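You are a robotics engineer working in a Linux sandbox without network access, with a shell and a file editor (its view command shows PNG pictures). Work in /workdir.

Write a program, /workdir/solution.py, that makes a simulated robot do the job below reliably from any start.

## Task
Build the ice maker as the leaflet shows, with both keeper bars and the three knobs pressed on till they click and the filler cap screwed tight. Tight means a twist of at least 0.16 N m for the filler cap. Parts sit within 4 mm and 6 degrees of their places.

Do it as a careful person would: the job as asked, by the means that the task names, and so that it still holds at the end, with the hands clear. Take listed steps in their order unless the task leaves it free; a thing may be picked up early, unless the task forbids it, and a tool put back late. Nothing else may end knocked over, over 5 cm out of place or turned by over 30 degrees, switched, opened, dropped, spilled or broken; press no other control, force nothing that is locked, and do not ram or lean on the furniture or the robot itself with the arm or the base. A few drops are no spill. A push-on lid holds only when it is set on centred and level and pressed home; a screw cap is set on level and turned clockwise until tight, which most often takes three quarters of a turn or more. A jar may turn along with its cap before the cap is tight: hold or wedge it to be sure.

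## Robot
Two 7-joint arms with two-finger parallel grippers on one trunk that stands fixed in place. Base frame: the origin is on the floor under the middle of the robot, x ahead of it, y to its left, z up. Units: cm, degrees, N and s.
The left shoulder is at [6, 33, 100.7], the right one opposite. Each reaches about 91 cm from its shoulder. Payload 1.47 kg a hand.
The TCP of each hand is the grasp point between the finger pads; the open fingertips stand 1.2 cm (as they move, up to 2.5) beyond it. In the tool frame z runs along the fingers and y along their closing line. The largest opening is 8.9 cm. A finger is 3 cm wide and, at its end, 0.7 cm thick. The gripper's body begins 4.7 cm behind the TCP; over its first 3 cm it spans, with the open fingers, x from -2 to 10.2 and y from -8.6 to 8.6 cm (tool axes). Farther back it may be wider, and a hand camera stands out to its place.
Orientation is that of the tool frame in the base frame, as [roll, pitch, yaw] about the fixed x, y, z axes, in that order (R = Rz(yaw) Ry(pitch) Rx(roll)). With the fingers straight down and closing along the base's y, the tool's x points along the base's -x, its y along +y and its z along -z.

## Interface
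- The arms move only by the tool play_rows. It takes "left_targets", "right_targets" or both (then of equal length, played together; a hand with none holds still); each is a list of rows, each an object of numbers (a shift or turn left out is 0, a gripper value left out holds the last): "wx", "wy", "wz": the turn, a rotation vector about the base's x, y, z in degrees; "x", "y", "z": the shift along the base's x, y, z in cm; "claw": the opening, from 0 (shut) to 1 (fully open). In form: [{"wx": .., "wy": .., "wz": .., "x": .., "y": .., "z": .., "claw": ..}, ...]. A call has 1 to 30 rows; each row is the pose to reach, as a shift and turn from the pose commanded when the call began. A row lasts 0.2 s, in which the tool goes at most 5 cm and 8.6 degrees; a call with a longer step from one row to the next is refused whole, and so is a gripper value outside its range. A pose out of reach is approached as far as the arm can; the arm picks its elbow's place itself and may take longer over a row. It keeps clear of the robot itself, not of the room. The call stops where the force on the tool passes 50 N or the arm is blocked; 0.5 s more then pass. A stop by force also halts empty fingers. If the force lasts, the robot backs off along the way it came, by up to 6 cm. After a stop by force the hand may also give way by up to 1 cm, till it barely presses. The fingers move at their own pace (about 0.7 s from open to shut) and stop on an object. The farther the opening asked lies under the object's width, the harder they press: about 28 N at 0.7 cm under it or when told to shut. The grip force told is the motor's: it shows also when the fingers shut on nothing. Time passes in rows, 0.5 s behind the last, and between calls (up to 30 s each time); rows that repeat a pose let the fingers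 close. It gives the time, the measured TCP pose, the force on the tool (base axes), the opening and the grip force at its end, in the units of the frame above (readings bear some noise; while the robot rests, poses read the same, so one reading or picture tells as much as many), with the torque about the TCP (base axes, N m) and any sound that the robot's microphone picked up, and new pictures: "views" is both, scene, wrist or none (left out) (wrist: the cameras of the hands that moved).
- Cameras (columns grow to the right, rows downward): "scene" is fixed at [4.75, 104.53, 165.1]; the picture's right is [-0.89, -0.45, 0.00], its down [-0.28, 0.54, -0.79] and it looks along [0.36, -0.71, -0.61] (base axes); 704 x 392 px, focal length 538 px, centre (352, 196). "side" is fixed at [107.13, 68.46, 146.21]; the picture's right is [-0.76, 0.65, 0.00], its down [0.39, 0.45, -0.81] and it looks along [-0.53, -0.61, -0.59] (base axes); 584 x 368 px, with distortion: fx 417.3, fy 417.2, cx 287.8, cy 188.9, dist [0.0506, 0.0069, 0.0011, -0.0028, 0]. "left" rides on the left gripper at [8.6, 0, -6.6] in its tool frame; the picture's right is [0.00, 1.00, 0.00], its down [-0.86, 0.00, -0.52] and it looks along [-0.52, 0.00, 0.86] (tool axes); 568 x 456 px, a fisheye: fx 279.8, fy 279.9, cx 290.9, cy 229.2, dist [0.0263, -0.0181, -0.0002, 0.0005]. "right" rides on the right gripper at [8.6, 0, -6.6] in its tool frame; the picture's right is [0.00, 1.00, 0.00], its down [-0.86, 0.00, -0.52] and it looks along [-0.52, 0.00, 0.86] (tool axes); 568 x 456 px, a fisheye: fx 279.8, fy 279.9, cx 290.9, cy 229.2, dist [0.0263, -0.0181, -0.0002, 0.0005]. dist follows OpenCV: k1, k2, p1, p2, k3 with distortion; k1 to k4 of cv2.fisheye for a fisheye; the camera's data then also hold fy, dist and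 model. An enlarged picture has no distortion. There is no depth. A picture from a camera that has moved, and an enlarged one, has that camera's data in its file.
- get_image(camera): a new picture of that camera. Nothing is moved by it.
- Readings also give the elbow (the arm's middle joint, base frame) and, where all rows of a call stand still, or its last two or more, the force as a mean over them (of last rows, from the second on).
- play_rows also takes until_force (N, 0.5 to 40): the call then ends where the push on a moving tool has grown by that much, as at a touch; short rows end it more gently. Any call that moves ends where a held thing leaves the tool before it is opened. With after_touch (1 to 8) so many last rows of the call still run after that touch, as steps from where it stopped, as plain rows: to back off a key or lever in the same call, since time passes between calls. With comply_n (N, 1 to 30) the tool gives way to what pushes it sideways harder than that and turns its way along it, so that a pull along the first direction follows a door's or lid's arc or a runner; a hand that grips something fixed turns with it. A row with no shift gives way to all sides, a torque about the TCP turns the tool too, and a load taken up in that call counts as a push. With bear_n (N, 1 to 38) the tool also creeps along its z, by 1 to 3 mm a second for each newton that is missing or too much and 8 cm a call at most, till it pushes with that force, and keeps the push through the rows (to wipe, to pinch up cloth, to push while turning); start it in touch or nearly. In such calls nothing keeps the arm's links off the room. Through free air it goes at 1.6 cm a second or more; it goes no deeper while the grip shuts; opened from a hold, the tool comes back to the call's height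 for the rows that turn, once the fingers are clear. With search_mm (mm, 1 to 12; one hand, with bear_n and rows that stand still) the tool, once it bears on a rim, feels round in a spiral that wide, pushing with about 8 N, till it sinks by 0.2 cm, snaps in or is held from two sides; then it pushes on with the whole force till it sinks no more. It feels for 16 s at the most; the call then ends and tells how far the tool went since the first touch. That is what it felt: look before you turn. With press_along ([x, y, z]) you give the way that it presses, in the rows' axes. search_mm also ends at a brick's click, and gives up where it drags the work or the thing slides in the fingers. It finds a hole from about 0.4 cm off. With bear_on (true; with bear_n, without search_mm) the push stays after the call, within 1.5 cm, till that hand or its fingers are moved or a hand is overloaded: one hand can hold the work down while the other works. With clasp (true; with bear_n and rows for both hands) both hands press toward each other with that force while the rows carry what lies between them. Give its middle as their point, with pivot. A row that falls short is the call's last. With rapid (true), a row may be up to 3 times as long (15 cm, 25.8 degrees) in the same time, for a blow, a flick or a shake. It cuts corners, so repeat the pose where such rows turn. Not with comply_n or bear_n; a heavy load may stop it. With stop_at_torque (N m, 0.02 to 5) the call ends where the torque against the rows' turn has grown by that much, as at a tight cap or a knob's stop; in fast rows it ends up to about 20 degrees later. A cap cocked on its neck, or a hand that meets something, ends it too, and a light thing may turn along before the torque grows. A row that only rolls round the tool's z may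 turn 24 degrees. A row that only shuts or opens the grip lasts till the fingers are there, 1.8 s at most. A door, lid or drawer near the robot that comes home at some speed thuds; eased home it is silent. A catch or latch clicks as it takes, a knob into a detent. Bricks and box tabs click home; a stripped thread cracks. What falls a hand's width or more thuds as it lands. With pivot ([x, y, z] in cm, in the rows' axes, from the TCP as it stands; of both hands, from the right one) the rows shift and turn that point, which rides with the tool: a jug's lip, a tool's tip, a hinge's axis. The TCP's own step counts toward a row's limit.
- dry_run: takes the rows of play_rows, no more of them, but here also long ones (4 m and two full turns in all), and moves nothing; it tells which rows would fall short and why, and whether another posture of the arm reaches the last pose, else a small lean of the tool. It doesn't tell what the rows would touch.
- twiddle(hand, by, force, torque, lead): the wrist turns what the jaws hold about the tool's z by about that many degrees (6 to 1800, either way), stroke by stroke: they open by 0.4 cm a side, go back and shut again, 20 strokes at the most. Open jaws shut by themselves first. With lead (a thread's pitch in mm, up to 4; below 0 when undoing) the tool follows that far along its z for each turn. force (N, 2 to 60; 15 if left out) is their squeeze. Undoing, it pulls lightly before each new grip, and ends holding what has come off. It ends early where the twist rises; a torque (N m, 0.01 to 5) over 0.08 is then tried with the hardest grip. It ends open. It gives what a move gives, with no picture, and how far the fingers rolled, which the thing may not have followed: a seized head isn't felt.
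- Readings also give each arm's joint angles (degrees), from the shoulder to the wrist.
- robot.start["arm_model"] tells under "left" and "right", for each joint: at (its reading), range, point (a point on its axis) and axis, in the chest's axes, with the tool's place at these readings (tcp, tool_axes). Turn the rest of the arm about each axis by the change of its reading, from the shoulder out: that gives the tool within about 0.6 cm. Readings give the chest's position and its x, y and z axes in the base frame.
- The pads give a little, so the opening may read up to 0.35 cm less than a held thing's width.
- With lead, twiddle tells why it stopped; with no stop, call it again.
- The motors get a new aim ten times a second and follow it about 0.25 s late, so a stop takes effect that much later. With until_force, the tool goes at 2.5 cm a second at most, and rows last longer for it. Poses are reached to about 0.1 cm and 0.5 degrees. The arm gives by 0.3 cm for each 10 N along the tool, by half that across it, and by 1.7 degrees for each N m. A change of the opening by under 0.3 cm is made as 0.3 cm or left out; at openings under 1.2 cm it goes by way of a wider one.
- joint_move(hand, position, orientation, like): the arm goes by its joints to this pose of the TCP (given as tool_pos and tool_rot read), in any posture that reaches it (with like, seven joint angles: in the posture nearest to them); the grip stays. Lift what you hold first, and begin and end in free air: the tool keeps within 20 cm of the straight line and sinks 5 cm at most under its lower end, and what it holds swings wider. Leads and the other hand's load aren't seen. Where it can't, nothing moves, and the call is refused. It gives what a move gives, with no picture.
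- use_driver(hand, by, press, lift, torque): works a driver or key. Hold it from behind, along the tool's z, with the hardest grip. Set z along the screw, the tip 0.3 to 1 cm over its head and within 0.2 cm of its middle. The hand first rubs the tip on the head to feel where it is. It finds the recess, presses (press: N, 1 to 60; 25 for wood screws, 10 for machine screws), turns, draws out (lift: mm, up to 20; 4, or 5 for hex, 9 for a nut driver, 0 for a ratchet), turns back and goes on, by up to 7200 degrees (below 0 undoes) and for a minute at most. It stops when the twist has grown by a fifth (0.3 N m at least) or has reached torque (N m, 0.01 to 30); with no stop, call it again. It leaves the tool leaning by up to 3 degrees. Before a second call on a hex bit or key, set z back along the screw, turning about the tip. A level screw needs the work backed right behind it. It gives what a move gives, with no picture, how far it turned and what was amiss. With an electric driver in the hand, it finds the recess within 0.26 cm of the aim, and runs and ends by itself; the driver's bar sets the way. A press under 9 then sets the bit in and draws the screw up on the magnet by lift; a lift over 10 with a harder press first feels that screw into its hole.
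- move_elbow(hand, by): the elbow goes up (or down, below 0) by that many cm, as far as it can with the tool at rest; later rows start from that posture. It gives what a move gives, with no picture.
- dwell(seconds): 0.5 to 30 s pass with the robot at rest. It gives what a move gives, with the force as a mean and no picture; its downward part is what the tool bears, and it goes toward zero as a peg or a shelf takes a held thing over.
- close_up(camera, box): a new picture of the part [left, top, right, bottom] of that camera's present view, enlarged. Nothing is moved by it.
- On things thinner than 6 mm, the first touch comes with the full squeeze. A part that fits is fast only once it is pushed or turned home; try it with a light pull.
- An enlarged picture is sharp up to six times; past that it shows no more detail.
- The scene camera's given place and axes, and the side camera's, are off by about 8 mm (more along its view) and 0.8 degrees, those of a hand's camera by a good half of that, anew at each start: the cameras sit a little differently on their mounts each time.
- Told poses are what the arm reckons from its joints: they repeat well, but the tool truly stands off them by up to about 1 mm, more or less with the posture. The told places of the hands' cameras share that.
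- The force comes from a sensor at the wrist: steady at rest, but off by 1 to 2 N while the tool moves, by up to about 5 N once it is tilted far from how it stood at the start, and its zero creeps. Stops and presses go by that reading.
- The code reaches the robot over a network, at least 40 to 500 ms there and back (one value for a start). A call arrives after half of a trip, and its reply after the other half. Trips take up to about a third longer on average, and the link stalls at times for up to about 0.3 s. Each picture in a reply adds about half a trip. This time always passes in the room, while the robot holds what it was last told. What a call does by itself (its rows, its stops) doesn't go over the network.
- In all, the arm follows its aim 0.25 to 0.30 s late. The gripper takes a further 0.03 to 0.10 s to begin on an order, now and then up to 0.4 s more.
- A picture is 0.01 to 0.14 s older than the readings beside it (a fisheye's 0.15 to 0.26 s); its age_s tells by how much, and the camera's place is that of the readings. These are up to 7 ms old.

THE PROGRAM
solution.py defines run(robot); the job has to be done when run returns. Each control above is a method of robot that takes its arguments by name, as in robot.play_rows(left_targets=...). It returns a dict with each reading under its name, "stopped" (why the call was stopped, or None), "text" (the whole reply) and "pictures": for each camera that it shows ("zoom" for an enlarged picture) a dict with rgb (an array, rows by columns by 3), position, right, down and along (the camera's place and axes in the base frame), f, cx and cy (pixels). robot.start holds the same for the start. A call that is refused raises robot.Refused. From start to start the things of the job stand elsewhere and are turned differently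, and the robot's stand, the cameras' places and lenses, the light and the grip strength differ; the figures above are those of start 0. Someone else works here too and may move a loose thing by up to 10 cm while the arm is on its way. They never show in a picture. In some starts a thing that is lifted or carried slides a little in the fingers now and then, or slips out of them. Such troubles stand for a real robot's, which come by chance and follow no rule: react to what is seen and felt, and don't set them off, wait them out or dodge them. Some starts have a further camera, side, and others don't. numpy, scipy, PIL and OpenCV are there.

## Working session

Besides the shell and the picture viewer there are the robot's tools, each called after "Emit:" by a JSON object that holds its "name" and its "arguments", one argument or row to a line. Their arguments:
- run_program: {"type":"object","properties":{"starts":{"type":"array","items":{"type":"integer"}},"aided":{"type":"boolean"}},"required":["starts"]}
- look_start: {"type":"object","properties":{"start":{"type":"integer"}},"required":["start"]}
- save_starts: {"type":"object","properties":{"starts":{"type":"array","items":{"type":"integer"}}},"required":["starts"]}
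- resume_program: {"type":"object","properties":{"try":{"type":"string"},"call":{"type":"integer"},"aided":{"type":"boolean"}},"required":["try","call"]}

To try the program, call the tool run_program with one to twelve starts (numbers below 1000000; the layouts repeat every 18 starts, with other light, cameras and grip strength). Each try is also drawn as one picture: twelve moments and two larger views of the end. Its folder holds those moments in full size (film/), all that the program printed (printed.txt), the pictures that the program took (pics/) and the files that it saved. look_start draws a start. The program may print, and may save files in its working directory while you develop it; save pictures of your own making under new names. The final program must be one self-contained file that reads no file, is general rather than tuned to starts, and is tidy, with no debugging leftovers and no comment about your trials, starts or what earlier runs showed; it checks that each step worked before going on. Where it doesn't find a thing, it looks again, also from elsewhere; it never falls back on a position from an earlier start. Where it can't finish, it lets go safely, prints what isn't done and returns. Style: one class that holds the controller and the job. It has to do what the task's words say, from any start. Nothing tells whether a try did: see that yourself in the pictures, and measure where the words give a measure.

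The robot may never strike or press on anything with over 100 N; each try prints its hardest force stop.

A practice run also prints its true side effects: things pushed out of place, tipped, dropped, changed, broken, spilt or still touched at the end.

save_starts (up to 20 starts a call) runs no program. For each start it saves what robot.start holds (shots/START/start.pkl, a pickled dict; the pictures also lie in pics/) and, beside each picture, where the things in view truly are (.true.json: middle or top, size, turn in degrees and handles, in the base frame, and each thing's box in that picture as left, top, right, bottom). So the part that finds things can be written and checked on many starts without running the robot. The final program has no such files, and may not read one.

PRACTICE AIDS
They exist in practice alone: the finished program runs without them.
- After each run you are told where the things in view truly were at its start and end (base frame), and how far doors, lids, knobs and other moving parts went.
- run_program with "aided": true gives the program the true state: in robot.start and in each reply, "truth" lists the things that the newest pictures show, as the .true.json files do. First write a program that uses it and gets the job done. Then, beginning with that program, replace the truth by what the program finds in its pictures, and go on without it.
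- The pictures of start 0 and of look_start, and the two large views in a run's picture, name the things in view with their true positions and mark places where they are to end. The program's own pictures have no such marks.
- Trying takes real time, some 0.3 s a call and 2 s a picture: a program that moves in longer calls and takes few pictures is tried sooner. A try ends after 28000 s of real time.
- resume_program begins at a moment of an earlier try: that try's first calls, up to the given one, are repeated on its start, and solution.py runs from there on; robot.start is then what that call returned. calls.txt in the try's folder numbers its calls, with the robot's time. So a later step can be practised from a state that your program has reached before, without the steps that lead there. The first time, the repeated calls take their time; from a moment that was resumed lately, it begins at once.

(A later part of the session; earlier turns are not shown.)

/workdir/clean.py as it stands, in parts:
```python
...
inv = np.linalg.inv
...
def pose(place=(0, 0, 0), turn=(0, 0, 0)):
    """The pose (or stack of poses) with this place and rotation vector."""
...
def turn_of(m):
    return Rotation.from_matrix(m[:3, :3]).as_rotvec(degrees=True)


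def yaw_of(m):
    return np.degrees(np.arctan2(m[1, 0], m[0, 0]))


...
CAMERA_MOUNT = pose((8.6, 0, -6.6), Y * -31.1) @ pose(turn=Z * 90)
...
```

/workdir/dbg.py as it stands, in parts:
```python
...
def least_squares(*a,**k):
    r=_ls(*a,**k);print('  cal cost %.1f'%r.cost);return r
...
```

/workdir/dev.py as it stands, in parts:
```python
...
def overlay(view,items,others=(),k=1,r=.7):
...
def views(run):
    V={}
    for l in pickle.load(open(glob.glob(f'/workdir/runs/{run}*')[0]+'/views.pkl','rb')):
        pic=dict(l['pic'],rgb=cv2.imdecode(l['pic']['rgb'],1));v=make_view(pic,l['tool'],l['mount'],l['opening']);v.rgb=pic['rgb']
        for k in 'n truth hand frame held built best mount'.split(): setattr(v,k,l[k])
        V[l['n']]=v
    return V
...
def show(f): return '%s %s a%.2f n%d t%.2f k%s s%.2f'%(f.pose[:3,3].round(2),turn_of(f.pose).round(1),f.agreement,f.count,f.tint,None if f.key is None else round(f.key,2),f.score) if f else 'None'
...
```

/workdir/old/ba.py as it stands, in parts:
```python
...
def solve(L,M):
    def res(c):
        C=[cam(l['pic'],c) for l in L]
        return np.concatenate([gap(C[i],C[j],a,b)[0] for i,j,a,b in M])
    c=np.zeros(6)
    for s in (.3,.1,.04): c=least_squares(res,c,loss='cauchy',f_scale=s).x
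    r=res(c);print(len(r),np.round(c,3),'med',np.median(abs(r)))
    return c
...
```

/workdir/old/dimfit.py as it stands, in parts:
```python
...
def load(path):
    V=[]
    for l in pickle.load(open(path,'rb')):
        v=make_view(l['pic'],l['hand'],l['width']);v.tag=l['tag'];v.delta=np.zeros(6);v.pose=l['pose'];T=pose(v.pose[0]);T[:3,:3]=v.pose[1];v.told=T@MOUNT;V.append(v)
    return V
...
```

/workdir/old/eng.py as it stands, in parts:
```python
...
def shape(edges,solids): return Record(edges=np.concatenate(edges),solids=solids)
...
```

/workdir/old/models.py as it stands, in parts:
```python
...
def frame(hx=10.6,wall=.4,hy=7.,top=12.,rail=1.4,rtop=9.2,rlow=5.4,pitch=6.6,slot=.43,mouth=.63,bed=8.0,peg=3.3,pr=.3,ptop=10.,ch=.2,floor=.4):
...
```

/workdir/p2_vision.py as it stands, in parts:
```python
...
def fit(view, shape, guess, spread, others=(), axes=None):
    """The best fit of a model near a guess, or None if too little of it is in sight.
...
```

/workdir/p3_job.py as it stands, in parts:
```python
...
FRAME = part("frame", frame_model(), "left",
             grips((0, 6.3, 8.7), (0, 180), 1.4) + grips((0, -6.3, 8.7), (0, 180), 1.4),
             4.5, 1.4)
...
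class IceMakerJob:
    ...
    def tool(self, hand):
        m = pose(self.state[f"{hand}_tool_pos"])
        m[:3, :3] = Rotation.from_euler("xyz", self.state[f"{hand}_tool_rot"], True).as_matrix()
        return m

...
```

```bash
cd /workdir && cat > t1.py <<'EOF'
from dev import *
V=views('016_start0')
mount=V[14].mount; frame=V[14].frame
ims=[]
for n in (5,10):
    v=V[n]; v.camera=v.tool@mount
    for sp in ((0.02,)*6,(0.25,)*3+(0.6,)*3,(0.7,0.7,0.6,1,1,2)):
        f=fit(v,FRAME.shape,frame,sp); print(n,show(f))
    ims.append(overlay(v,[(FRAME.shape,frame)],k=1.3))
cv2.imwrite('v/a.png',np.hstack([cv2.resize(i,(740,int(740*ims[0].shape[0]/ims[0].shape[1]))) for i in ims]))
print(frame[:3,3],yaw_of(frame))
EOF
python t1.py; grep -n "cal cost" -B40 runs/016_start7/printed.txt | grep "fit#" | head -12 | cut -c1-150
```

```text
5 [64.55  8.02 74.01] [ -0.    0.  -90.7] a0.80 n627 t1.00 kNone s1.08
5 [64.52  8.   74.02] [ -0.3   0.1 -90.7] a0.83 n628 t1.00 kNone s1.12
5 [64.52  8.   74.02] [ -0.3   0.1 -90.7] a0.84 n628 t1.00 kNone s1.13
10 [64.55  8.   74.01] [ -0.    0.  -90.7] a0.90 n619 t1.00 kNone s1.18
10 [64.52  7.97 74.01] [ -0.4   0.1 -90.7] a0.91 n622 t1.00 kNone s1.20
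10 [64.52  7.97 74.01] [ -0.4   0.  -90.7] a0.91 n622 t1.00 kNone s1.20
[64.547  8.018 74.015] -90.69982226780773
27-    fit#5 frame at [71.76, 2.62, 73.88] [-0.3, 0.1, -36.1] moved [-0.1, 0.1, -0.12] [-0.2, 0.2, 0.0] a0.92 n652 t1.00 kNone s1.20
43-    fit#6 frame at [63.99, 4.66, 73.92] [-0.7, -0.2, -90.0] moved [-0.01, -0.34, -0.08] [-0.5, 0.3, -0.0] a0.92 n642 t1.00 kNone s1.20
48-    fit#7 frame at [64.16, 4.8, 73.97] [0.1, -0.2, -89.8] moved [0.16, -0.2, -0.03] [-0.1, -0.2, 0.2] a0.96 n841 t1.00 kNone s1.24
53-    fit#8 frame at [63.89, 4.91, 73.9] [-0.4, 0.4, -90.1] moved [-0.11, -0.09, -0.1] [-0.0, 0.5, -0.1] a0.90 n750 t1.00 kNone s1.19
58-    fit#9 frame at [63.98, 5.1, 73.91] [0.1, 0.3, -89.7] moved [-0.02, 0.1, -0.09] [0.3, 0.1, 0.3] a0.97 n854 t1.00 kNone s1.26
71-    fit#11 frame at [64.01, 4.61, 73.94] [-0.5, -0.2, -90.0] moved [0.02, -0.18, -0.06] [-0.4, 0.2, -0.1] a0.93 n642 t1.00 kNone s1.22
76-    fit#12 frame at [64.21, 4.81, 73.94] [0.2, -0.2, -89.8] moved [0.22, 0.02, -0.06] [-0.0, -0.3, 0.1] a0.94 n837 t1.00 kNone s1.23
81-    fit#13 frame at [63.8, 4.86, 73.92] [-0.5, 0.5, -90.1] moved [-0.19, 0.07, -0.08] [-0.0, 0.6, -0.2] a0.90 n753 t1.00 kNone s1.18
86-    fit#14 frame at [64.01, 5.06, 73.92] [0.1, 0.2, -89.7] moved [0.02, 0.28, -0.08] [0.2, 0.1, 0.2] a0.97 n848 t1.00 kNone s1.25
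```

View /workdir/v/a.png

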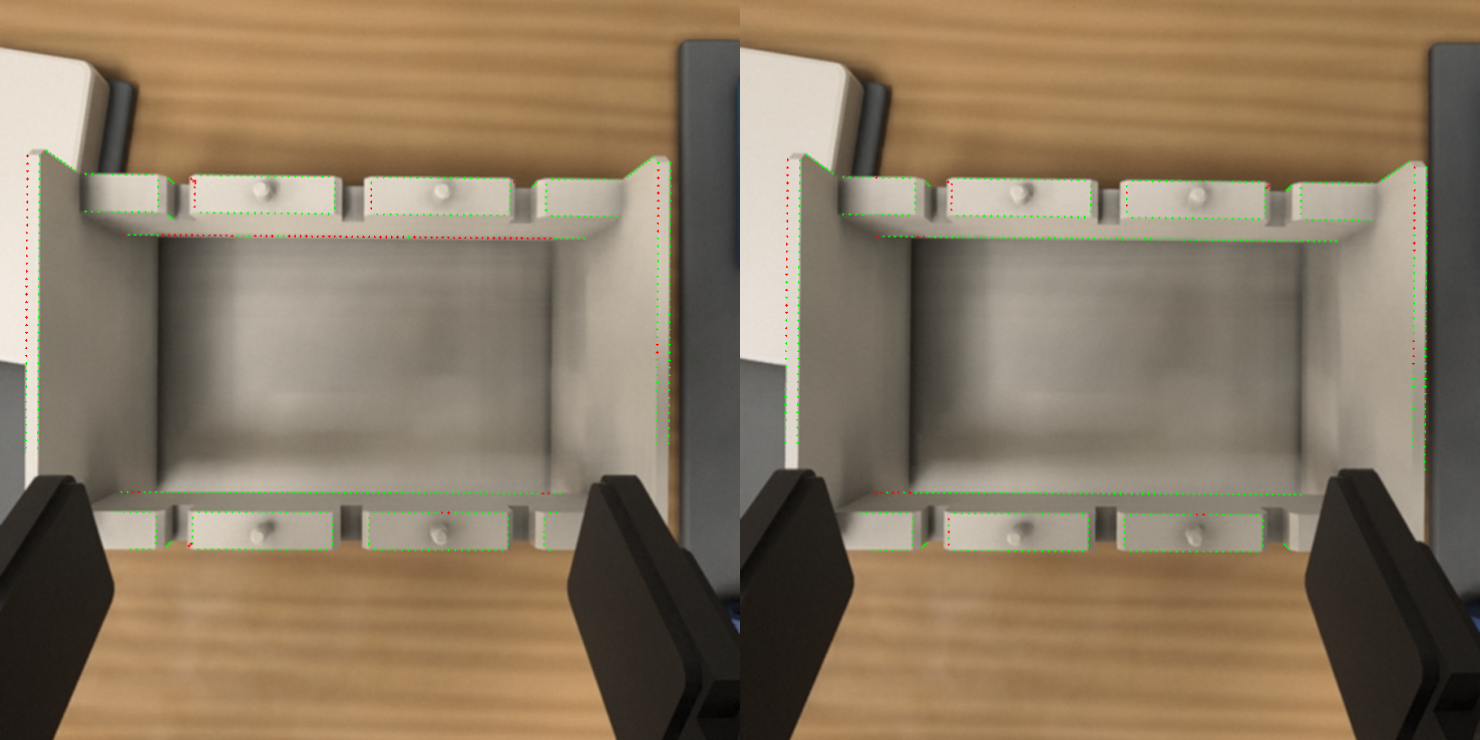

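```bash
cd /workdir && cat > t1.py <<'EOF'
from dev import *
from itertools import combinations
for run,ns in (('016_start0',(5,6,7,8)),('016_start0',(10,11,12,13)),('016_start7',(6,7,8,9)),('016_start7',(11,12,13,14)),('016_start11',(6,7,8,9)),('016_start12',(5,6,7,8))):
    V=views(run); vs=[V[n] for n in ns]
    mount=CAMERA_MOUNT; frame=vs[0].frame; table=74.0; doubt=0.3
    for spread in ((0.7,0.7,0.6,1,1,2),(0.1,)*3+(0.3,)*3):
        allshots=[]
        for v in vs:
            v.camera=v.tool@mount
            f=fit(v,FRAME.shape,frame,spread)
            if f and f.agreement>0.6: allshots.append((v,f))
        def misses(values,shots):
            error, fr = pose(values[:3], values[3:6]), pose(values[6:9], Z * values[9])
            rows = [values[:6] / 0.5, [(values[8] - table) / doubt]]
            for view, found in shots:
                m = view.camera @ inv(error) @ inv(view.camera) @ fr
                miss = np.r_[m[:3, 3] - found.pose[:3, 3], turn_of(m @ inv(found.pose))]
                rows.append(np.linalg.cholesky(found.certainty).T @ miss)
            return np.concatenate(rows)
        sols=[least_squares(misses,np.r_[np.zeros(6),frame[:3,3],yaw_of(frame)],args=(s,)) for s in [allshots,*combinations(allshots,3)]]
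        best=sols[0] if sols[0].cost<80 else min(sols,key=lambda s:s.cost)
        mount=mount@pose(best.x[:3],best.x[3:6]);frame=pose(best.x[6:9],Z*best.x[9])
        e=inv(CAMERA_MOUNT)@mount
        print(run,np.round([f.agreement for v,f in allshots],2),np.round([s.cost for s in sols]),np.round(e[:3,3],3),np.round(turn_of(e),3),np.round(best.x[6:],3))
EOF
python t1.py
```

```text
016_start0 [0.7  0.94 0.86 0.9 ] [601. 155. 455.  68.   4.] [ 0.477  0.334 -0.336] [0.097 0.733 0.194] [ 64.548   8.009  74.003 -90.771]
016_start0 [0.82 0.94 0.86 0.92] [11.  3.  8.  4.  2.] [ 0.494  0.349 -0.364] [0.108 0.709 0.202] [ 64.549   8.021  74.028 -90.778]
016_start0 [0.9  0.92 0.85 0.89] [27. 14. 12. 11. 15.] [ 0.524  0.358 -0.358] [0.12  0.684 0.099] [ 64.547   8.018  74.015 -90.7  ]
016_start0 [0.91 0.95 0.85 0.91] [23. 12.  8.  7.  8.] [ 0.496  0.351 -0.36 ] [0.094 0.751 0.361] [ 64.542   8.019  74.018 -90.954]
016_start7 [0.92 0.96 0.9  0.97] [176.  34.  22.  49. 131.] [ 0.084  0.102 -0.309] [ 0.071 -0.575  0.561] [ 63.957   4.877  74.237 -90.558]
016_start7 [0.92 0.96 0.93 0.97] [170.  34.  19.  45. 126.] [ 0.138  0.102 -0.308] [ 0.071 -0.694  0.814] [ 63.956   4.877  74.237 -90.833]
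016_start7 [0.93 0.94 0.9  0.97] [33. 16.  8.  6.  6.] [ 0.04  -0.022 -0.05 ] [-0.016 -0.462  0.437] [ 64.03    4.847  73.979 -90.42 ]
016_start7 [0.93 0.94 0.89 0.97] [31. 15.  7.  4.  5.] [ 0.046 -0.024 -0.05 ] [-0.021 -0.475  0.504] [ 64.03    4.847  73.978 -90.486]
016_start11 [0.93 0.86 0.93 0.87] [51. 33. 35. 30. 12.] [ 0.129 -0.182 -0.435] [-0.378 -0.143  0.014] [ 64.527   2.886  73.976 -90.203]
016_start11 [0.94 0.87 0.92 0.88] [46. 28. 30. 27. 10.] [ 0.126 -0.187 -0.433] [-0.39  -0.138  0.022] [ 64.527   2.886  73.975 -90.211]
016_start12 [0.92 0.95 0.95 0.87] [27.  5. 21.  3. 10.] [-0.165 -0.202 -0.439] [-0.553  0.206  0.23 ] [ 55.112   7.679  73.935 -89.883]
016_start12 [0.93 0.94 0.95 0.87] [25.  3. 20.  1.  9.] [-0.162 -0.204 -0.44 ] [-0.558  0.2    0.28 ] [ 55.111   7.679  73.936 -89.932]
```

```bash
cd /workdir && cat > t2.py <<'EOF'
import pickle,numpy as np
from dev import *
for run in ('016_start7','016_start0'):
  for l in pickle.load(open(f'runs/{run}/views.pkl','rb'))[:16]:
    p=l['pic']; c=np.eye(4); c[:3,0]=p['right'];c[:3,1]=p['down'];c[:3,2]=p['along'];c[:3,3]=p['position']
    e=inv(l['tool']@CAMERA_MOUNT)@c
    print(l['n'],np.round(e[:3,3],3),np.round(turn_of(e),2),p.get('age_s'),round(p['f']),round(p['cx']),round(p['cy']))
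print(p.keys())
EOF
python t2.py; grep -E "^   c(1[89]|[2-6][0-9]) " runs/016_start7/printed.txt | cut -c1-150 | sed -n 8,40p
```

```text
1 [-0.008 -0.115 -0.11 ] [ 0.03  0.02 -0.01] 0.243 455 286 374
2 [ 0.03  -0.095 -0.087] [-0.04  0.02 -0.08] 0.253 454 286 376
3 [ 0.019 -0.101 -0.088] [ 0.02 -0.   -0.07] 0.231 457 285 374
4 [ 0.027 -0.095 -0.066] [-0.01  0.06 -0.06] 0.243 455 284 374
5 [-0.076 -0.083 -0.085] [ 0.02  0.03 -0.02] 0.247 296 440 382
6 [ 0.042 -0.087 -0.103] [ 0.04 -0.05 -0.13] 0.255 474 286 284
7 [ 0.127 -0.019 -0.095] [-0.01  0.08 -0.02] 0.232 539 285 282
8 [-0.07  -0.045 -0.019] [0.06 0.02 0.02] 0.243 490 285 286
9 [-0.038  0.066 -0.018] [-0.11 -0.01 -0.06] 0.246 434 265 288
10 [ 0.003 -0.119 -0.081] [-0.03  0.03 -0.1 ] 0.258 455 286 374
11 [-0.11  -0.155 -0.076] [-0.03  0.01 -0.14] 0.237 474 288 285
12 [ 0.122  0.004 -0.056] [-0.02  0.03 -0.04] 0.24 539 284 282
13 [-0.07  -0.021 -0.017] [-0.08 -0.02 -0.05] 0.245 490 282 283
14 [-0.079  0.054 -0.02 ] [-0.05  0.03 -0.02] 0.255 435 267 286
15 [-0.067 -0.044 -0.1  ] [-0.05 -0.03 -0.04] 0.234 335 472 432
16 [-0.002 -0.121 -0.05 ] [-0.07 -0.01 -0.08] 0.251 458 282 373
1 [ 0.077  0.001 -0.058] [-0.17 -0.07 -0.06] 0.215 454 284 376
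2 [ 0.075 -0.011 -0.039] [-0.14 -0.08 -0.12] 0.205 457 287 374
3 [ 0.078  0.007 -0.046] [-0.06 -0.06 -0.08] 0.197 457 285 375
4 [ 0.056 -0.027 -0.069] [-0.19  0.03 -0.06] 0.22 308 428 398
5 [ 0.068 -0.008 -0.043] [-0.16 -0.08 -0.11] 0.203 471 287 286
6 [-0.033 -0.032 -0.051] [ 0.04 -0.04 -0.15] 0.193 535 283 282
7 [ 0.014 -0.117 -0.069] [-0.13 -0.01 -0.16] 0.203 490 286 283
8 [-0.076 -0.042 -0.084] [ 0.03  0.15 -0.02] 0.204 437 266 286
9 [ 0.08   0.015 -0.004] [-0.07 -0.06 -0.08] 0.222 457 285 375
10 [ 0.105  0.015 -0.056] [-0.11 -0.11 -0.14] 0.197 469 286 282
11 [-0.022  0.071 -0.005] [ 0.07  0.02 -0.1 ] 0.217 536 278 280
12 [ 0.058 -0.118 -0.035] [-0.15 -0.   -0.15] 0.222 489 288 283
13 [-0.061 -0.059 -0.106] [ 0.02  0.14 -0.04] 0.22 433 269 286
14 [ 0.004 -0.071 -0.172] [-0.08  0.04 -0.05] 0.202 339 482 437
15 [ 0.091  0.036 -0.071] [-0.1  -0.02 -0.06] 0.207 460 300 382
16 [ 0.05   0.013 -0.055] [-0.06 -0.03 -0.05] 0.218 462 298 377
dict_keys(['position', 'right', 'down', 'along', 'f', 'cx', 'cy', 'age_s', 'rgb'])
   c25 play_ l [57.73, 5.46, 82.95] [180.0, -11.8, -90.1] F[0.0, -0.2, 0.1] T[0.04, 0.01, 0.01] w4.47 q[-10, 35, 40, 104, -16, 43, -55] e[33, 122] t48
   c26 play_ l [57.78, 5.46, 87.94] [180.0, -11.9, -90.1] F[0.1, -0.2, 0.0] T[0.03, 0.02, 0.0] w4.47 q[-12, 30, 43, 102, -13, 49, -56] e[33, 123] t49 
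   c27 play_ l [57.76, 5.39, 98.0] [-179.9, -11.9, -90.1] F[0.1, -0.1, 0.1] T[0.01, 0.01, 0.01] w4.47 q[-14, 24, 46, 93, -7, 63, -57] e[33, 125] t50  
   c28 joint l [60.05, 5.03, 98.03] [180.0, -31.0, 0.1] F[0.6, -0.2, 1.3] T[0.04, 0.18, 0.01] w4.47 q[-16, 15, 51, 110, -46, 40, 62] e[32, 127] t54  
   c29 play_ l [60.1, 4.99, 95.84] [179.9, -31.0, 0.0] F[0.7, -0.3, 1.4] T[0.04, 0.2, 0.02] w8.88 q[-15, 17, 49, 112, -49, 38, 65] e[32, 127] t55  
   c31 play_ l [60.07, 4.97, 98.01] [179.9, -31.1, 0.1] F[0.8, -0.1, 1.2] T[0.02, 0.2, 0.0] w8.88 q[-16, 15, 51, 110, -46, 39, 62] e[32, 128] t56  
   c32 joint l [64.01, 8.45, 97.94] [-179.7, -5.1, 90.0] F[-0.1, -0.1, 0.7] T[0.0, -0.02, 0.0] w8.88 q[10, 37, 23, 64, -18, 83, 122] e[27, 121] t58  
   c33 play_ l [63.9, 8.46, 95.99] [179.6, -4.7, 90.0] F[-0.2, -0.1, 0.4] T[0.01, -0.03, 0.0] w8.88 q[9, 36, 23, 69, -18, 78, 123] e[27, 121] t59  
   c35 play_ l [63.94, 8.48, 98.1] [179.5, -4.7, 90.0] F[0.0, -0.1, 0.3] T[0.01, -0.01, 0.0] w8.88 q[9, 36, 23, 66, -18, 82, 122] e[27, 121] t61  
   c36 joint l [64.0, 12.68, 97.99] [-179.9, -45.1, -90.0] F[0.2, 0.1, 0.0] T[0.0, 0.03, -0.01] w8.88 q[-22, 27, 34, 93, 34, 60, -98] e[36, 124] t66  
   c37 play_ l [64.02, 12.67, 94.49] [180.0, -44.7, -90.0] F[0.3, 0.0, 0.3] T[0.03, 0.04, 0.01] w8.88 q[-21, 30, 34, 96, 34, 56, -101] e[37, 123] t67 
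   c39 play_ l [64.0, 12.63, 98.02] [180.0, -44.8, -90.0] F[0.4, 0.1, 0.3] T[0.04, 0.06, -0.02] w8.88 q[-22, 27, 34, 93, 33, 60, -98] e[36, 124] t68  
   c40 joint l [59.41, 3.35, 97.95] [-179.9, -0.2, -159.8] F[-0.1, -0.2, 0.2] T[0.01, -0.02, 0.0] w8.88 q[8, 30, 28, 76, -14, 76, -122] e[27, 123] t70
   c41 play_ l [59.45, 3.39, 95.69] [-179.9, 0.2, -160.2] F[-0.2, -0.1, 0.3] T[0.01, -0.02, 0.0] w8.88 q[8, 31, 28, 80, -15, 72, -122] e[27, 123] t72 
   c43 play_ l [59.48, 3.36, 95.74] [-179.8, 0.3, -160.2] F[-0.1, -0.2, 0.4] T[0.02, -0.02, 0.0] w8.88 q[8, 31, 28, 80, -15, 72, -122] e[27, 123] t73 
   c44 play_ l [59.52, 3.34, 98.04] [180.0, 0.2, -160.2] F[-0.1, -0.1, 0.3] T[0.01, -0.01, 0.0] w8.88 q[8, 30, 28, 76, -14, 76, -122] e[27, 123] t74  
   c45 joint l [58.18, 5.01, 98.02] [-179.7, -19.9, -0.1] F[0.3, -0.4, 0.8] T[0.05, 0.08, 0.02] w8.88 q[-15, 17, 52, 105, -32, 50, 51] e[32, 127] t78 
   c46 play_ l [58.17, 5.01, 96.86] [179.8, -20.1, 0.0] F[0.3, -0.2, 0.9] T[0.03, 0.08, 0.01] w8.88 q[-15, 18, 51, 106, -33, 48, 52] e[32, 127] t79  
   c48 play_ l [60.05, 4.66, 95.9] [180.0, -31.1, 0.0] F[0.4, -0.5, 1.4] T[0.06, 0.16, 0.03] w8.88 q[-11, 16, 45, 111, -48, 37, 64] e[31, 127] t81  
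   c50 play_ l [60.04, 4.75, 97.97] [179.9, -31.1, 0.1] F[0.7, -0.3, 1.2] T[0.05, 0.17, 0.02] w8.88 q[-12, 14, 46, 110, -44, 39, 61] e[31, 128] t82  
   c51 joint l [64.02, 8.29, 97.97] [-179.9, -4.9, 90.0] F[-0.1, 0.6, 0.2] T[-0.06, -0.02, 0.01] w8.88 q[9, 37, 24, 64, -18, 83, 122] e[27, 121] t85  
   c52 play_ l [63.95, 8.19, 96.07] [-179.9, -5.1, 90.1] F[-0.3, 0.1, 0.3] T[-0.02, -0.06, -0.01] w8.88 q[9, 37, 24, 67, -19, 80, 123] e[27, 121] t86 
   c54 play_ l [63.91, 8.2, 97.92] [-179.9, -5.1, 90.0] F[-0.4, 0.2, 0.4] T[-0.04, -0.06, 0.0] w8.88 q[10, 37, 23, 64, -18, 83, 122] e[26, 121] t87  
   c55 joint l [63.99, 12.48, 97.99] [179.7, -45.1, -89.8] F[0.3, 0.4, 0.0] T[-0.01, 0.03, 0.0] w8.88 q[-20, 27, 32, 93, 35, 61, -98] e[36, 124] t92  
   c56 play_ l [64.01, 12.39, 94.51] [-179.7, -45.0, -90.2] F[0.2, 0.2, 0.4] T[0.03, 0.03, -0.01] w8.88 q[-20, 29, 32, 96, 35, 56, -101] e[36, 124] t9
   c58 play_ l [63.97, 12.39, 98.06] [-179.6, -44.9, -90.3] F[0.3, 0.3, 0.0] T[-0.01, 0.04, -0.01] w8.88 q[-20, 26, 32, 94, 35, 60, -99] e[36, 124] t9
   c59 joint l [59.45, 3.09, 98.0] [-180.0, -0.1, -160.2] F[-0.1, 0.0, 0.3] T[-0.01, -0.03, 0.01] w8.88 q[9, 31, 28, 76, -14, 76, -122] e[27, 123] t97
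   c60 play_ l [59.43, 3.22, 95.64] [-180.0, -0.1, -160.0] F[-0.2, 0.1, 0.1] T[-0.02, -0.04, 0.01] w8.88 q[8, 31, 28, 79, -14, 72, -122] e[27, 123] t9
   c62 play_ l [59.49, 3.17, 98.01] [180.0, -0.1, -160.1] F[-0.2, 0.0, 0.2] T[-0.01, -0.04, 0.01] w8.88 q[9, 31, 28, 76, -14, 76, -122] e[27, 123] t99
   c63 joint l [48.49, 32.23, 98.0] [178.9, -1.4, -86.4] F[-0.3, 0.1, 0.3] T[-0.02, -0.06, 0.0] w8.88 q[58, -14, -53, 123, -10, 66, -76] e[38, 129] t1
   c64 play_ l [48.58, 32.32, 85.4] [178.8, -1.6, -86.4] F[-0.2, -0.1, 0.2] T[0.01, -0.05, 0.0] w3.96 q[58, 3, -58, 134, 7, 44, -91] e[31, 129] t103  
   c66 play_ l [48.67, 29.51, 83.38] [-179.9, -0.2, -87.5] F[-0.3, 0.0, 0.3] T[-0.01, -0.05, 0.01] w3.96 q[59, 7, -55, 136, 9, 40, -90] e[29, 129] t10
   c67 play_ l [48.68, 29.51, 78.35] [179.9, 0.3, -87.4] F[-0.1, -0.2, 0.3] T[0.02, -0.02, 0.01] w3.96 q[55, 17, -48, 136, 23, 33, -100] e[25, 127] t1
```

```bash
cd /workdir && cat > t2.py <<'EOF'
import pickle,numpy as np
from dev import *
def cam(p):
    c=np.eye(4); c[:3,0]=p['right'];c[:3,1]=p['down'];c[:3,2]=p['along'];c[:3,3]=p['position'];return c
for s in (0,7,11,12):
    st=pickle.load(open(f'shots/{s}/start.pkl','rb'))
    for h in ('left','right'):
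        m=pose(st[h+'_tool_pos']);m[:3,:3]=Rotation.from_euler('xyz',st[h+'_tool_rot'],True).as_matrix()
        t=cam(st['pictures'][h])@inv(CAMERA_MOUNT)
        print(s,h,np.round(t[:3,3]-m[:3,3],3),np.round(turn_of(t@inv(m)),2),st['chest position'])
    for l in pickle.load(open(f'runs/016_start{s}/views.pkl','rb'))[:16]:
        t=cam(l['pic'])@inv(CAMERA_MOUNT);m=l['tool']
        print('    ',l['n'],l['hand'],np.round(t[:3,3]-m[:3,3],3),np.round(turn_of(t@inv(m)),2))
EOF
python t2.py; grep -n "close_up" runs/016_start7/calls.txt | head -3; ls runs/016_start7 | head -5; ls runs/016_start7/pics | head -4; cat runs/016_start7/pics/*.json | head -c 900
```

```text
0 left [-0.061 -0.055  0.018] [0.05 0.01 0.13] [0.01, 0.02, 100.7]
0 right [ 0.065 -0.017  0.068] [0.1  0.02 0.04] [0.01, 0.02, 100.7]
     1 left [-0.017 -0.069  0.075] [0.08 0.17 0.04]
     2 left [-0.005 -0.07   0.051] [0.1  0.14 0.1 ]
     3 left [-0.008 -0.073  0.053] [0.08 0.06 0.07]
     4 left [-0.011 -0.074  0.073] [0.12 0.15 0.06]
     5 left [-0.021 -0.061  0.055] [0.08 0.16 0.11]
     6 left [-0.029  0.056  0.026] [0.04 0.1  0.11]
     7 left [-0.024 -0.072  0.098] [0.13 0.03 0.16]
     8 left [-0.061 -0.074  0.046] [0.1  0.07 0.09]
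     9 left [-0.025 -0.075  0.013] [0.08 0.07 0.07]
     10 left [-0.034 -0.095  0.064] [0.11 0.11 0.14]
     11 left [-0.01  -0.053  0.025] [0.07 0.03 0.1 ]
     12 left [-0.068 -0.078  0.065] [0.15 0.03 0.15]
     13 left [-0.089 -0.069  0.056] [0.09 0.06 0.11]
     14 left [-0.034 -0.137  0.121] [ 0.08 -0.01  0.07]
     15 left [-0.037 -0.092  0.087] [0.04 0.1  0.06]
     16 left [-0.012 -0.048  0.062] [0.04 0.06 0.05]
7 left [ 0.053 -0.019  0.077] [-0.06 -0.11  0.05] [-0.0, -0.0, 100.7]
7 right [-0.015  0.118  0.037] [ 0.04 -0.05  0.07] [-0.0, -0.0, 100.7]
     1 left [0.138 0.004 0.083] [-0.02 -0.03  0.01]
     2 left [ 0.104 -0.04   0.071] [-0.01  0.04  0.08]
     3 left [ 0.119 -0.023  0.064] [ 0.02 -0.02  0.07]
     4 left [ 0.104 -0.042  0.047] [-0.05  0.01  0.07]
     5 left [ 0.128 -0.008  0.052] [-0.03 -0.    0.03]
     6 left [ 0.094 -0.043  0.101] [ 0.05 -0.04  0.13]
     7 left [0.142 0.058 0.08 ] [-0.01 -0.06  0.06]
     8 left [ 0.069 -0.051  0.028] [-0.06  0.01 -0.02]
     9 left [ 0.068 -0.014  0.066] [-0.   -0.12  0.04]
     10 left [ 0.126 -0.015  0.06 ] [-0.01  0.03  0.1 ]
     11 left [0.15  0.099 0.078] [-0.01  0.03  0.14]
     12 left [0.132 0.018 0.055] [-0.02 -0.01  0.05]
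     13 left [ 0.068 -0.001  0.024] [ 0.08 -0.    0.06]
     14 left [ 0.064 -0.055  0.053] [ 0.03 -0.04  0.03]
     15 left [ 0.075 -0.077  0.071] [ 0.05 -0.04  0.02]
     16 left [ 0.118 -0.001  0.033] [0.03 0.06 0.08]
11 left [0.03  0.009 0.059] [ 0.02 -0.16  0.1 ] [0.0, -0.02, 100.71]
11 right [-0.024  0.095  0.07 ] [ 0.01 -0.14  0.06] [0.0, -0.02, 100.71]
     1 left [0.099 0.    0.082] [ 0.01 -0.05  0.1 ]
     2 left [ 0.093 -0.001  0.044] [ 0.03 -0.03  0.05]
     3 left [0.111 0.018 0.084] [-0.04 -0.12  0.09]
     4 left [0.106 0.012 0.063] [ 0.06 -0.04  0.07]
     5 left [0.092 0.048 0.099] [-0.06 -0.16  0.04]
     6 left [ 0.067 -0.012  0.06 ] [ 0.06 -0.05  0.05]
     7 left [0.127 0.067 0.073] [-0.08 -0.17  0.06]
     8 left [0.048 0.064 0.017] [ 0.06 -0.11  0.14]
     9 left [0.021 0.012 0.064] [ 0.02 -0.17  0.07]
     10 left [ 0.045 -0.045  0.069] [ 0.12 -0.2   0.03]
     11 left [0.098 0.01  0.039] [ 0.06 -0.08  0.11]
     12 left [0.133 0.017 0.043] [-0.   -0.14  0.14]
     13 left [0.112 0.02  0.038] [ 0.01 -0.09  0.12]
     14 left [0.133 0.023 0.049] [ 0.04 -0.08  0.09]
     15 left [ 0.144 -0.016  0.049] [ 0.02 -0.08  0.11]
     16 left [0.081 0.011 0.05 ] [-0.02 -0.08  0.12]
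12 left [ 0.059 -0.055  0.051] [ 0.   -0.   -0.04] [0.01, -0.0, 100.72]
12 right [-0.019  0.128  0.002] [-0.01 -0.01 -0.07] [0.01, -0.0, 100.72]
     1 left [ 0.111 -0.052  0.112] [-0.02  0.06 -0.09]
     2 left [ 0.113 -0.021  0.069] [ 0.05  0.03 -0.04]
     3 left [ 0.097 -0.007  0.085] [ 0.06  0.08 -0.05]
     4 left [ 0.042 -0.075  0.06 ] [ 0.07 -0.03 -0.1 ]
     5 left [ 0.07  -0.035  0.078] [ 0.05  0.02 -0.07]
     6 left [0.062 0.    0.072] [-0.    0.05 -0.07]
     7 left [ 0.067 -0.02   0.079] [0.07 0.03 0.02]
     8 left [ 0.081 -0.056  0.039] [ 0.06 -0.01 -0.03]
     9 left [ 0.065 -0.064  0.071] [ 0.04 -0.02  0.  ]
     10 left [ 0.071 -0.017  0.086] [ 0.03  0.12 -0.02]
     11 left [0.083 0.012 0.092] [-0.05  0.06 -0.08]
     12 left [ 0.05 -0.08  0.08] [ 0.05  0.07 -0.06]
     13 left [ 0.059 -0.043  0.071] [ 0.02  0.03 -0.06]
     14 left [ 0.049 -0.009  0.061] [-0.04  0.02 -0.06]
     15 left [ 0.115 -0.071  0.063] [ 0.02 -0.01 -0.05]
     16 left [ 0.088 -0.01   0.088] [ 0.03  0.13 -0.01]
5:5 11.0 s close_up
8:8 15.8 s close_up
11:11 19.7 s close_up
calls.txt
f001.jpg
f002.jpg
f003.jpg
f004.jpg
000_left.json
000_left.png
000_right.json
000_right.png
{"position": [37.69, 2.41, 108.78], "right": [-0.0079, 1.0, -0.001], "down": [0.8552, 0.0072, 0.5182], "along": [0.5182, 0.0032, -0.8552], "f": 279.8, "cx": 290.9, "cy": 229.2, "fy": 279.9, "dist": [0.0263, -0.0181, -0.0002, 0.0005], "model": "fisheye", "age_s": 0.245}{"position": [34.33, -31.56, 113.25], "right": [-0.0029, 1.0, -0.0011], "down": [0.8558, 0.0031, 0.5172], "along": [0.5172, 0.0006, -0.8558], "f": 279.8, "cx": 290.9, "cy": 229.2, "fy": 279.9, "dist": [0.0263, -0.0181, -0.0002, 0.0005], "model": "fisheye", "age_s": 0.228}{"position": [31.07, 71.42, 146.03], "right": [-0.9467, -0.322, 0.0], "down":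 [-0.2149, 0.6318, -0.7448], "along": [0.2398, -0.7051, -0.6673], "f": 422.9, "cx": 352.0, "cy": 196.0, "age_s": 0.071}{"position": [102.05, 95.37, 165.58], "right": [-0.922, 0.3872, 0.0], "down": [0.2399, 0.5712, -0.785], "along": [-0.304, -0.7238, -0.6195], "f": 497.3, "cx": 287.
```

```bash
cd /workdir && cat > t1.py <<'EOF'
from dev import *
import pickle
def cam(p):
    c=np.eye(4); c[:3,0]=p['right'];c[:3,1]=p['down'];c[:3,2]=p['along'];c[:3,3]=p['position']
    c[:3,:3]=Rotation.from_matrix(c[:3,:3]).as_matrix();return c
for run,ns in (('016_start0',(10,11,12,13)),('016_start7',(6,7,8,9)),('016_start7',(11,12,13,14)),('016_start11',(6,7,8,9)),('016_start12',(5,6,7,8)),('016_start12',(10,11,12,13))):
  V=views(run); vs=[V[n] for n in ns]; L={l['n']:l for l in pickle.load(open(f'runs/{run}/views.pkl','rb'))}
  for mode in ('tool','told'):
    mount=CAMERA_MOUNT; frame=vs[0].frame; table=74.0; doubt=0.3
    for spread in ((0.7,0.7,0.6,1,1,2),):
        allshots=[]
        for v in vs:
            v.camera=v.tool@mount if mode=='tool' else cam(L[v.n]['pic'])
            f=fit(v,FRAME.shape,frame,spread)
            if f and f.agreement>0.6: allshots.append((v,f))
        def misses(values,shots):
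            error, fr = pose(values[:3], values[3:6]), pose(values[6:9], Z * values[9])
            rows = [values[:6] / 0.5, [(values[8] - table) / doubt]]
            for view, found in shots:
                m = view.camera @ inv(error) @ inv(view.camera) @ fr
                miss = np.r_[m[:3, 3] - found.pose[:3, 3], turn_of(m @ inv(found.pose))]
                rows.append(np.linalg.cholesky(found.certainty).T @ miss)
            return np.concatenate(rows)
        best=least_squares(misses,np.r_[np.zeros(6),frame[:3,3],yaw_of(frame)],args=(allshots,))
        mount=mount@pose(best.x[:3],best.x[3:6]);frame=pose(best.x[6:9],Z*best.x[9])
        e=inv(CAMERA_MOUNT)@mount
        print(run,mode,np.round([f.agreement for v,f in allshots],2),round(best.cost),np.round(e[:3,3],3),np.round(turn_of(e),3),np.round(best.x[6:],3))
  print([ (t['centre'],t['yaw']) for t in vs[1].truth if 'frame' in t['name']])
EOF
python t1.py
```

```text
016_start0 tool [0.9  0.92 0.85 0.89] 27 [ 0.524  0.358 -0.358] [0.12  0.684 0.099] [ 64.547   8.018  74.015 -90.7  ]
016_start0 told [0.91 0.92 0.85 0.88] 27 [ 0.502  0.344 -0.284] [0.098 0.688 0.04 ] [ 64.503   7.964  73.979 -90.505]
[([64.5, 8.0, 80.0], -90.0)]
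016_start7 tool [0.92 0.96 0.9  0.97] 176 [ 0.1   -0.052 -0.018] [-0.04  -0.507  0.848] [ 64.035   4.868  73.932 -90.821]
016_start7 told [0.92 0.96 0.9  0.97] 61 [ 0.089  0.055 -0.022] [ 0.137 -0.559  0.722] [ 64.144   4.866  74.016 -90.657]
[([64.0, 4.8, 80.0], -90.0)]
016_start7 tool [0.93 0.94 0.9  0.97] 33 [ 0.04  -0.022 -0.05 ] [-0.016 -0.462  0.437] [ 64.03    4.847  73.979 -90.42 ]
016_start7 told [0.93 0.94 0.89 0.97] 135 [ 0.042  0.01  -0.047] [ 0.021 -0.452  0.054] [ 64.14    4.872  74.028 -89.958]
[([64.0, 4.8, 80.0], -90.0)]
016_start11 tool [0.93 0.86 0.93 0.87] 51 [ 0.129 -0.182 -0.435] [-0.378 -0.143  0.014] [ 64.527   2.886  73.976 -90.203]
016_start11 told [0.93 0.87 0.92 0.88] 58 [ 0.075 -0.16  -0.286] [-0.238 -0.096 -0.17 ] [ 64.657   2.901  73.884 -89.934]
[([64.5, 2.8, 80.0], -90.0)]
016_start12 tool [0.92 0.95 0.95 0.87] 27 [-0.165 -0.202 -0.439] [-0.553  0.206  0.23 ] [ 55.112   7.679  73.935 -89.883]
016_start12 told [0.92 0.95 0.95 0.87] 18 [-0.212 -0.199 -0.407] [-0.538  0.327  0.023] [ 55.178   7.658  73.972 -89.718]
[([55.1, 7.7, 80.0], 90.0)]
016_start12 tool [0.92 0.95 0.97 0.96] 18 [-0.148 -0.207 -0.446] [-0.569  0.198  0.546] [ 55.112   7.92   73.953 -90.125]
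016_start12 told [0.92 0.95 0.97 0.96] 16 [-0.15  -0.135 -0.48 ] [-0.449  0.189  0.455] [ 55.152   7.896  74.066 -90.087]
[([55.1, 7.9, 80.0], -90.0)]
```

```bash
cd /workdir && cat > t1.py <<'EOF'
from dev import *
from itertools import combinations
for run,ns in (('016_start0',(5,6,7,8)),('016_start0',(10,11,12,13)),('016_start7',(6,7,8,9)),('016_start7',(11,12,13,14)),('016_start11',(6,7,8,9)),('016_start12',(5,6,7,8)),('016_start12',(10,11,12,13))):
    V=views(run); vs=[V[n] for n in ns]
    mount=CAMERA_MOUNT; frame=vs[0].frame; table=74.0; doubt=0.15
    for spread in ((0.7,0.7,0.6,1,1,2),(0.15,)*3+(0.4,)*3):
        allshots=[]
        for v in vs:
            v.camera=v.tool@mount
            f=fit(v,FRAME.shape,frame,spread)
            if f and f.agreement>0.6: allshots.append((v,f))
        def misses(values,shots):
            error, fr = pose(values[:3], values[3:6]), pose(values[6:9], Z * values[9])
            rows = [values[:6] / 0.5, [(values[8] - table) / doubt]]
            for view, found in shots:
                m = view.camera @ inv(error) @ inv(view.camera) @ fr
                miss = np.r_[m[:3, 3] - found.pose[:3, 3], turn_of(m @ inv(found.pose))]
                rows.append(np.linalg.solve(np.linalg.cholesky(inv(found.certainty)+np.diag([0.04]*3+[0.1]*3)**2), miss))
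            return np.concatenate(rows)
        sols=[least_squares(misses,np.r_[np.zeros(6),frame[:3,3],yaw_of(frame)],args=(s,)) for s in [allshots,*combinations(allshots,3)]]
        best=sols[0]
        mount=mount@pose(best.x[:3],best.x[3:6]);frame=pose(best.x[6:9],Z*best.x[9])
        e=inv(CAMERA_MOUNT)@mount
        print(run,np.round([f.agreement for v,f in allshots],2),np.round([s.cost for s in sols]),np.round(e[:3,3],3),np.round(turn_of(e),3),np.round(best.x[6:],3))
EOF
python t1.py
```

```text
016_start0 [0.7  0.94 0.86 0.9 ] [25. 20. 20. 10.  3.] [ 0.423  0.343 -0.188] [0.199 0.67  0.206] [ 64.572   7.908  73.843 -90.774]
016_start0 [0.83 0.94 0.86 0.92] [2. 1. 1. 1. 1.] [ 0.507  0.369 -0.346] [0.159 0.684 0.205] [ 64.55    8.021  74.01  -90.782]
016_start0 [0.9  0.92 0.85 0.89] [5. 4. 4. 4. 3.] [ 0.555  0.38  -0.342] [0.178 0.607 0.026] [ 64.553   8.017  74.    -90.637]
016_start0 [0.91 0.92 0.85 0.91] [2. 2. 2. 2. 1.] [ 0.547  0.383 -0.352] [0.179 0.628 0.013] [ 64.552   8.019  74.01  -90.625]
016_start7 [0.92 0.96 0.9  0.97] [6. 3. 3. 4. 4.] [ 0.052 -0.006 -0.04 ] [ 0.057 -0.423  0.187] [ 64.03    4.881  73.957 -90.166]
016_start7 [0.92 0.96 0.9  0.97] [5. 2. 3. 3. 3.] [ 0.065 -0.005 -0.041] [ 0.057 -0.45   0.242] [ 64.031   4.881  73.957 -90.224]
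016_start7 [0.93 0.94 0.9  0.97] [2. 2. 1. 2. 1.] [ 0.039  0.003 -0.062] [ 0.036 -0.468  0.334] [ 64.028   4.85   73.987 -90.314]
016_start7 [0.93 0.94 0.89 0.96] [1. 1. 1. 1. 0.] [ 0.055  0.003 -0.062] [ 0.035 -0.504  0.415] [ 64.029   4.85   73.987 -90.396]
016_start11 [0.93 0.86 0.93 0.87] [8. 7. 7. 5. 3.] [ 0.136 -0.173 -0.416] [-0.351 -0.17   0.037] [ 64.526   2.886  73.962 -90.22 ]
016_start11 [0.94 0.88 0.92 0.88] [6. 5. 5. 3. 2.] [ 0.14  -0.185 -0.425] [-0.378 -0.177  0.056] [ 64.525   2.887  73.97  -90.241]
016_start12 [0.92 0.95 0.95 0.87] [3. 2. 3. 2. 2.] [-0.185 -0.198 -0.44 ] [-0.549  0.251  0.093] [ 55.114   7.68   73.938 -89.751]
016_start12 [0.93 0.95 0.95 0.87] [1. 1. 1. 1. 1.] [-0.192 -0.204 -0.45 ] [-0.564  0.266  0.096] [ 55.113   7.681  73.947 -89.751]
016_start12 [0.92 0.95 0.97 0.96] [2. 2. 2. 2. 2.] [-0.141 -0.18  -0.453] [-0.515  0.172  0.392] [ 55.112   7.924  73.96  -89.976]
016_start12 [0.92 0.95 0.97 0.96] [1. 1. 0. 1. 0.] [-0.142 -0.19  -0.462] [-0.539  0.174  0.459] [ 55.111   7.925  73.968 -90.04 ]
```

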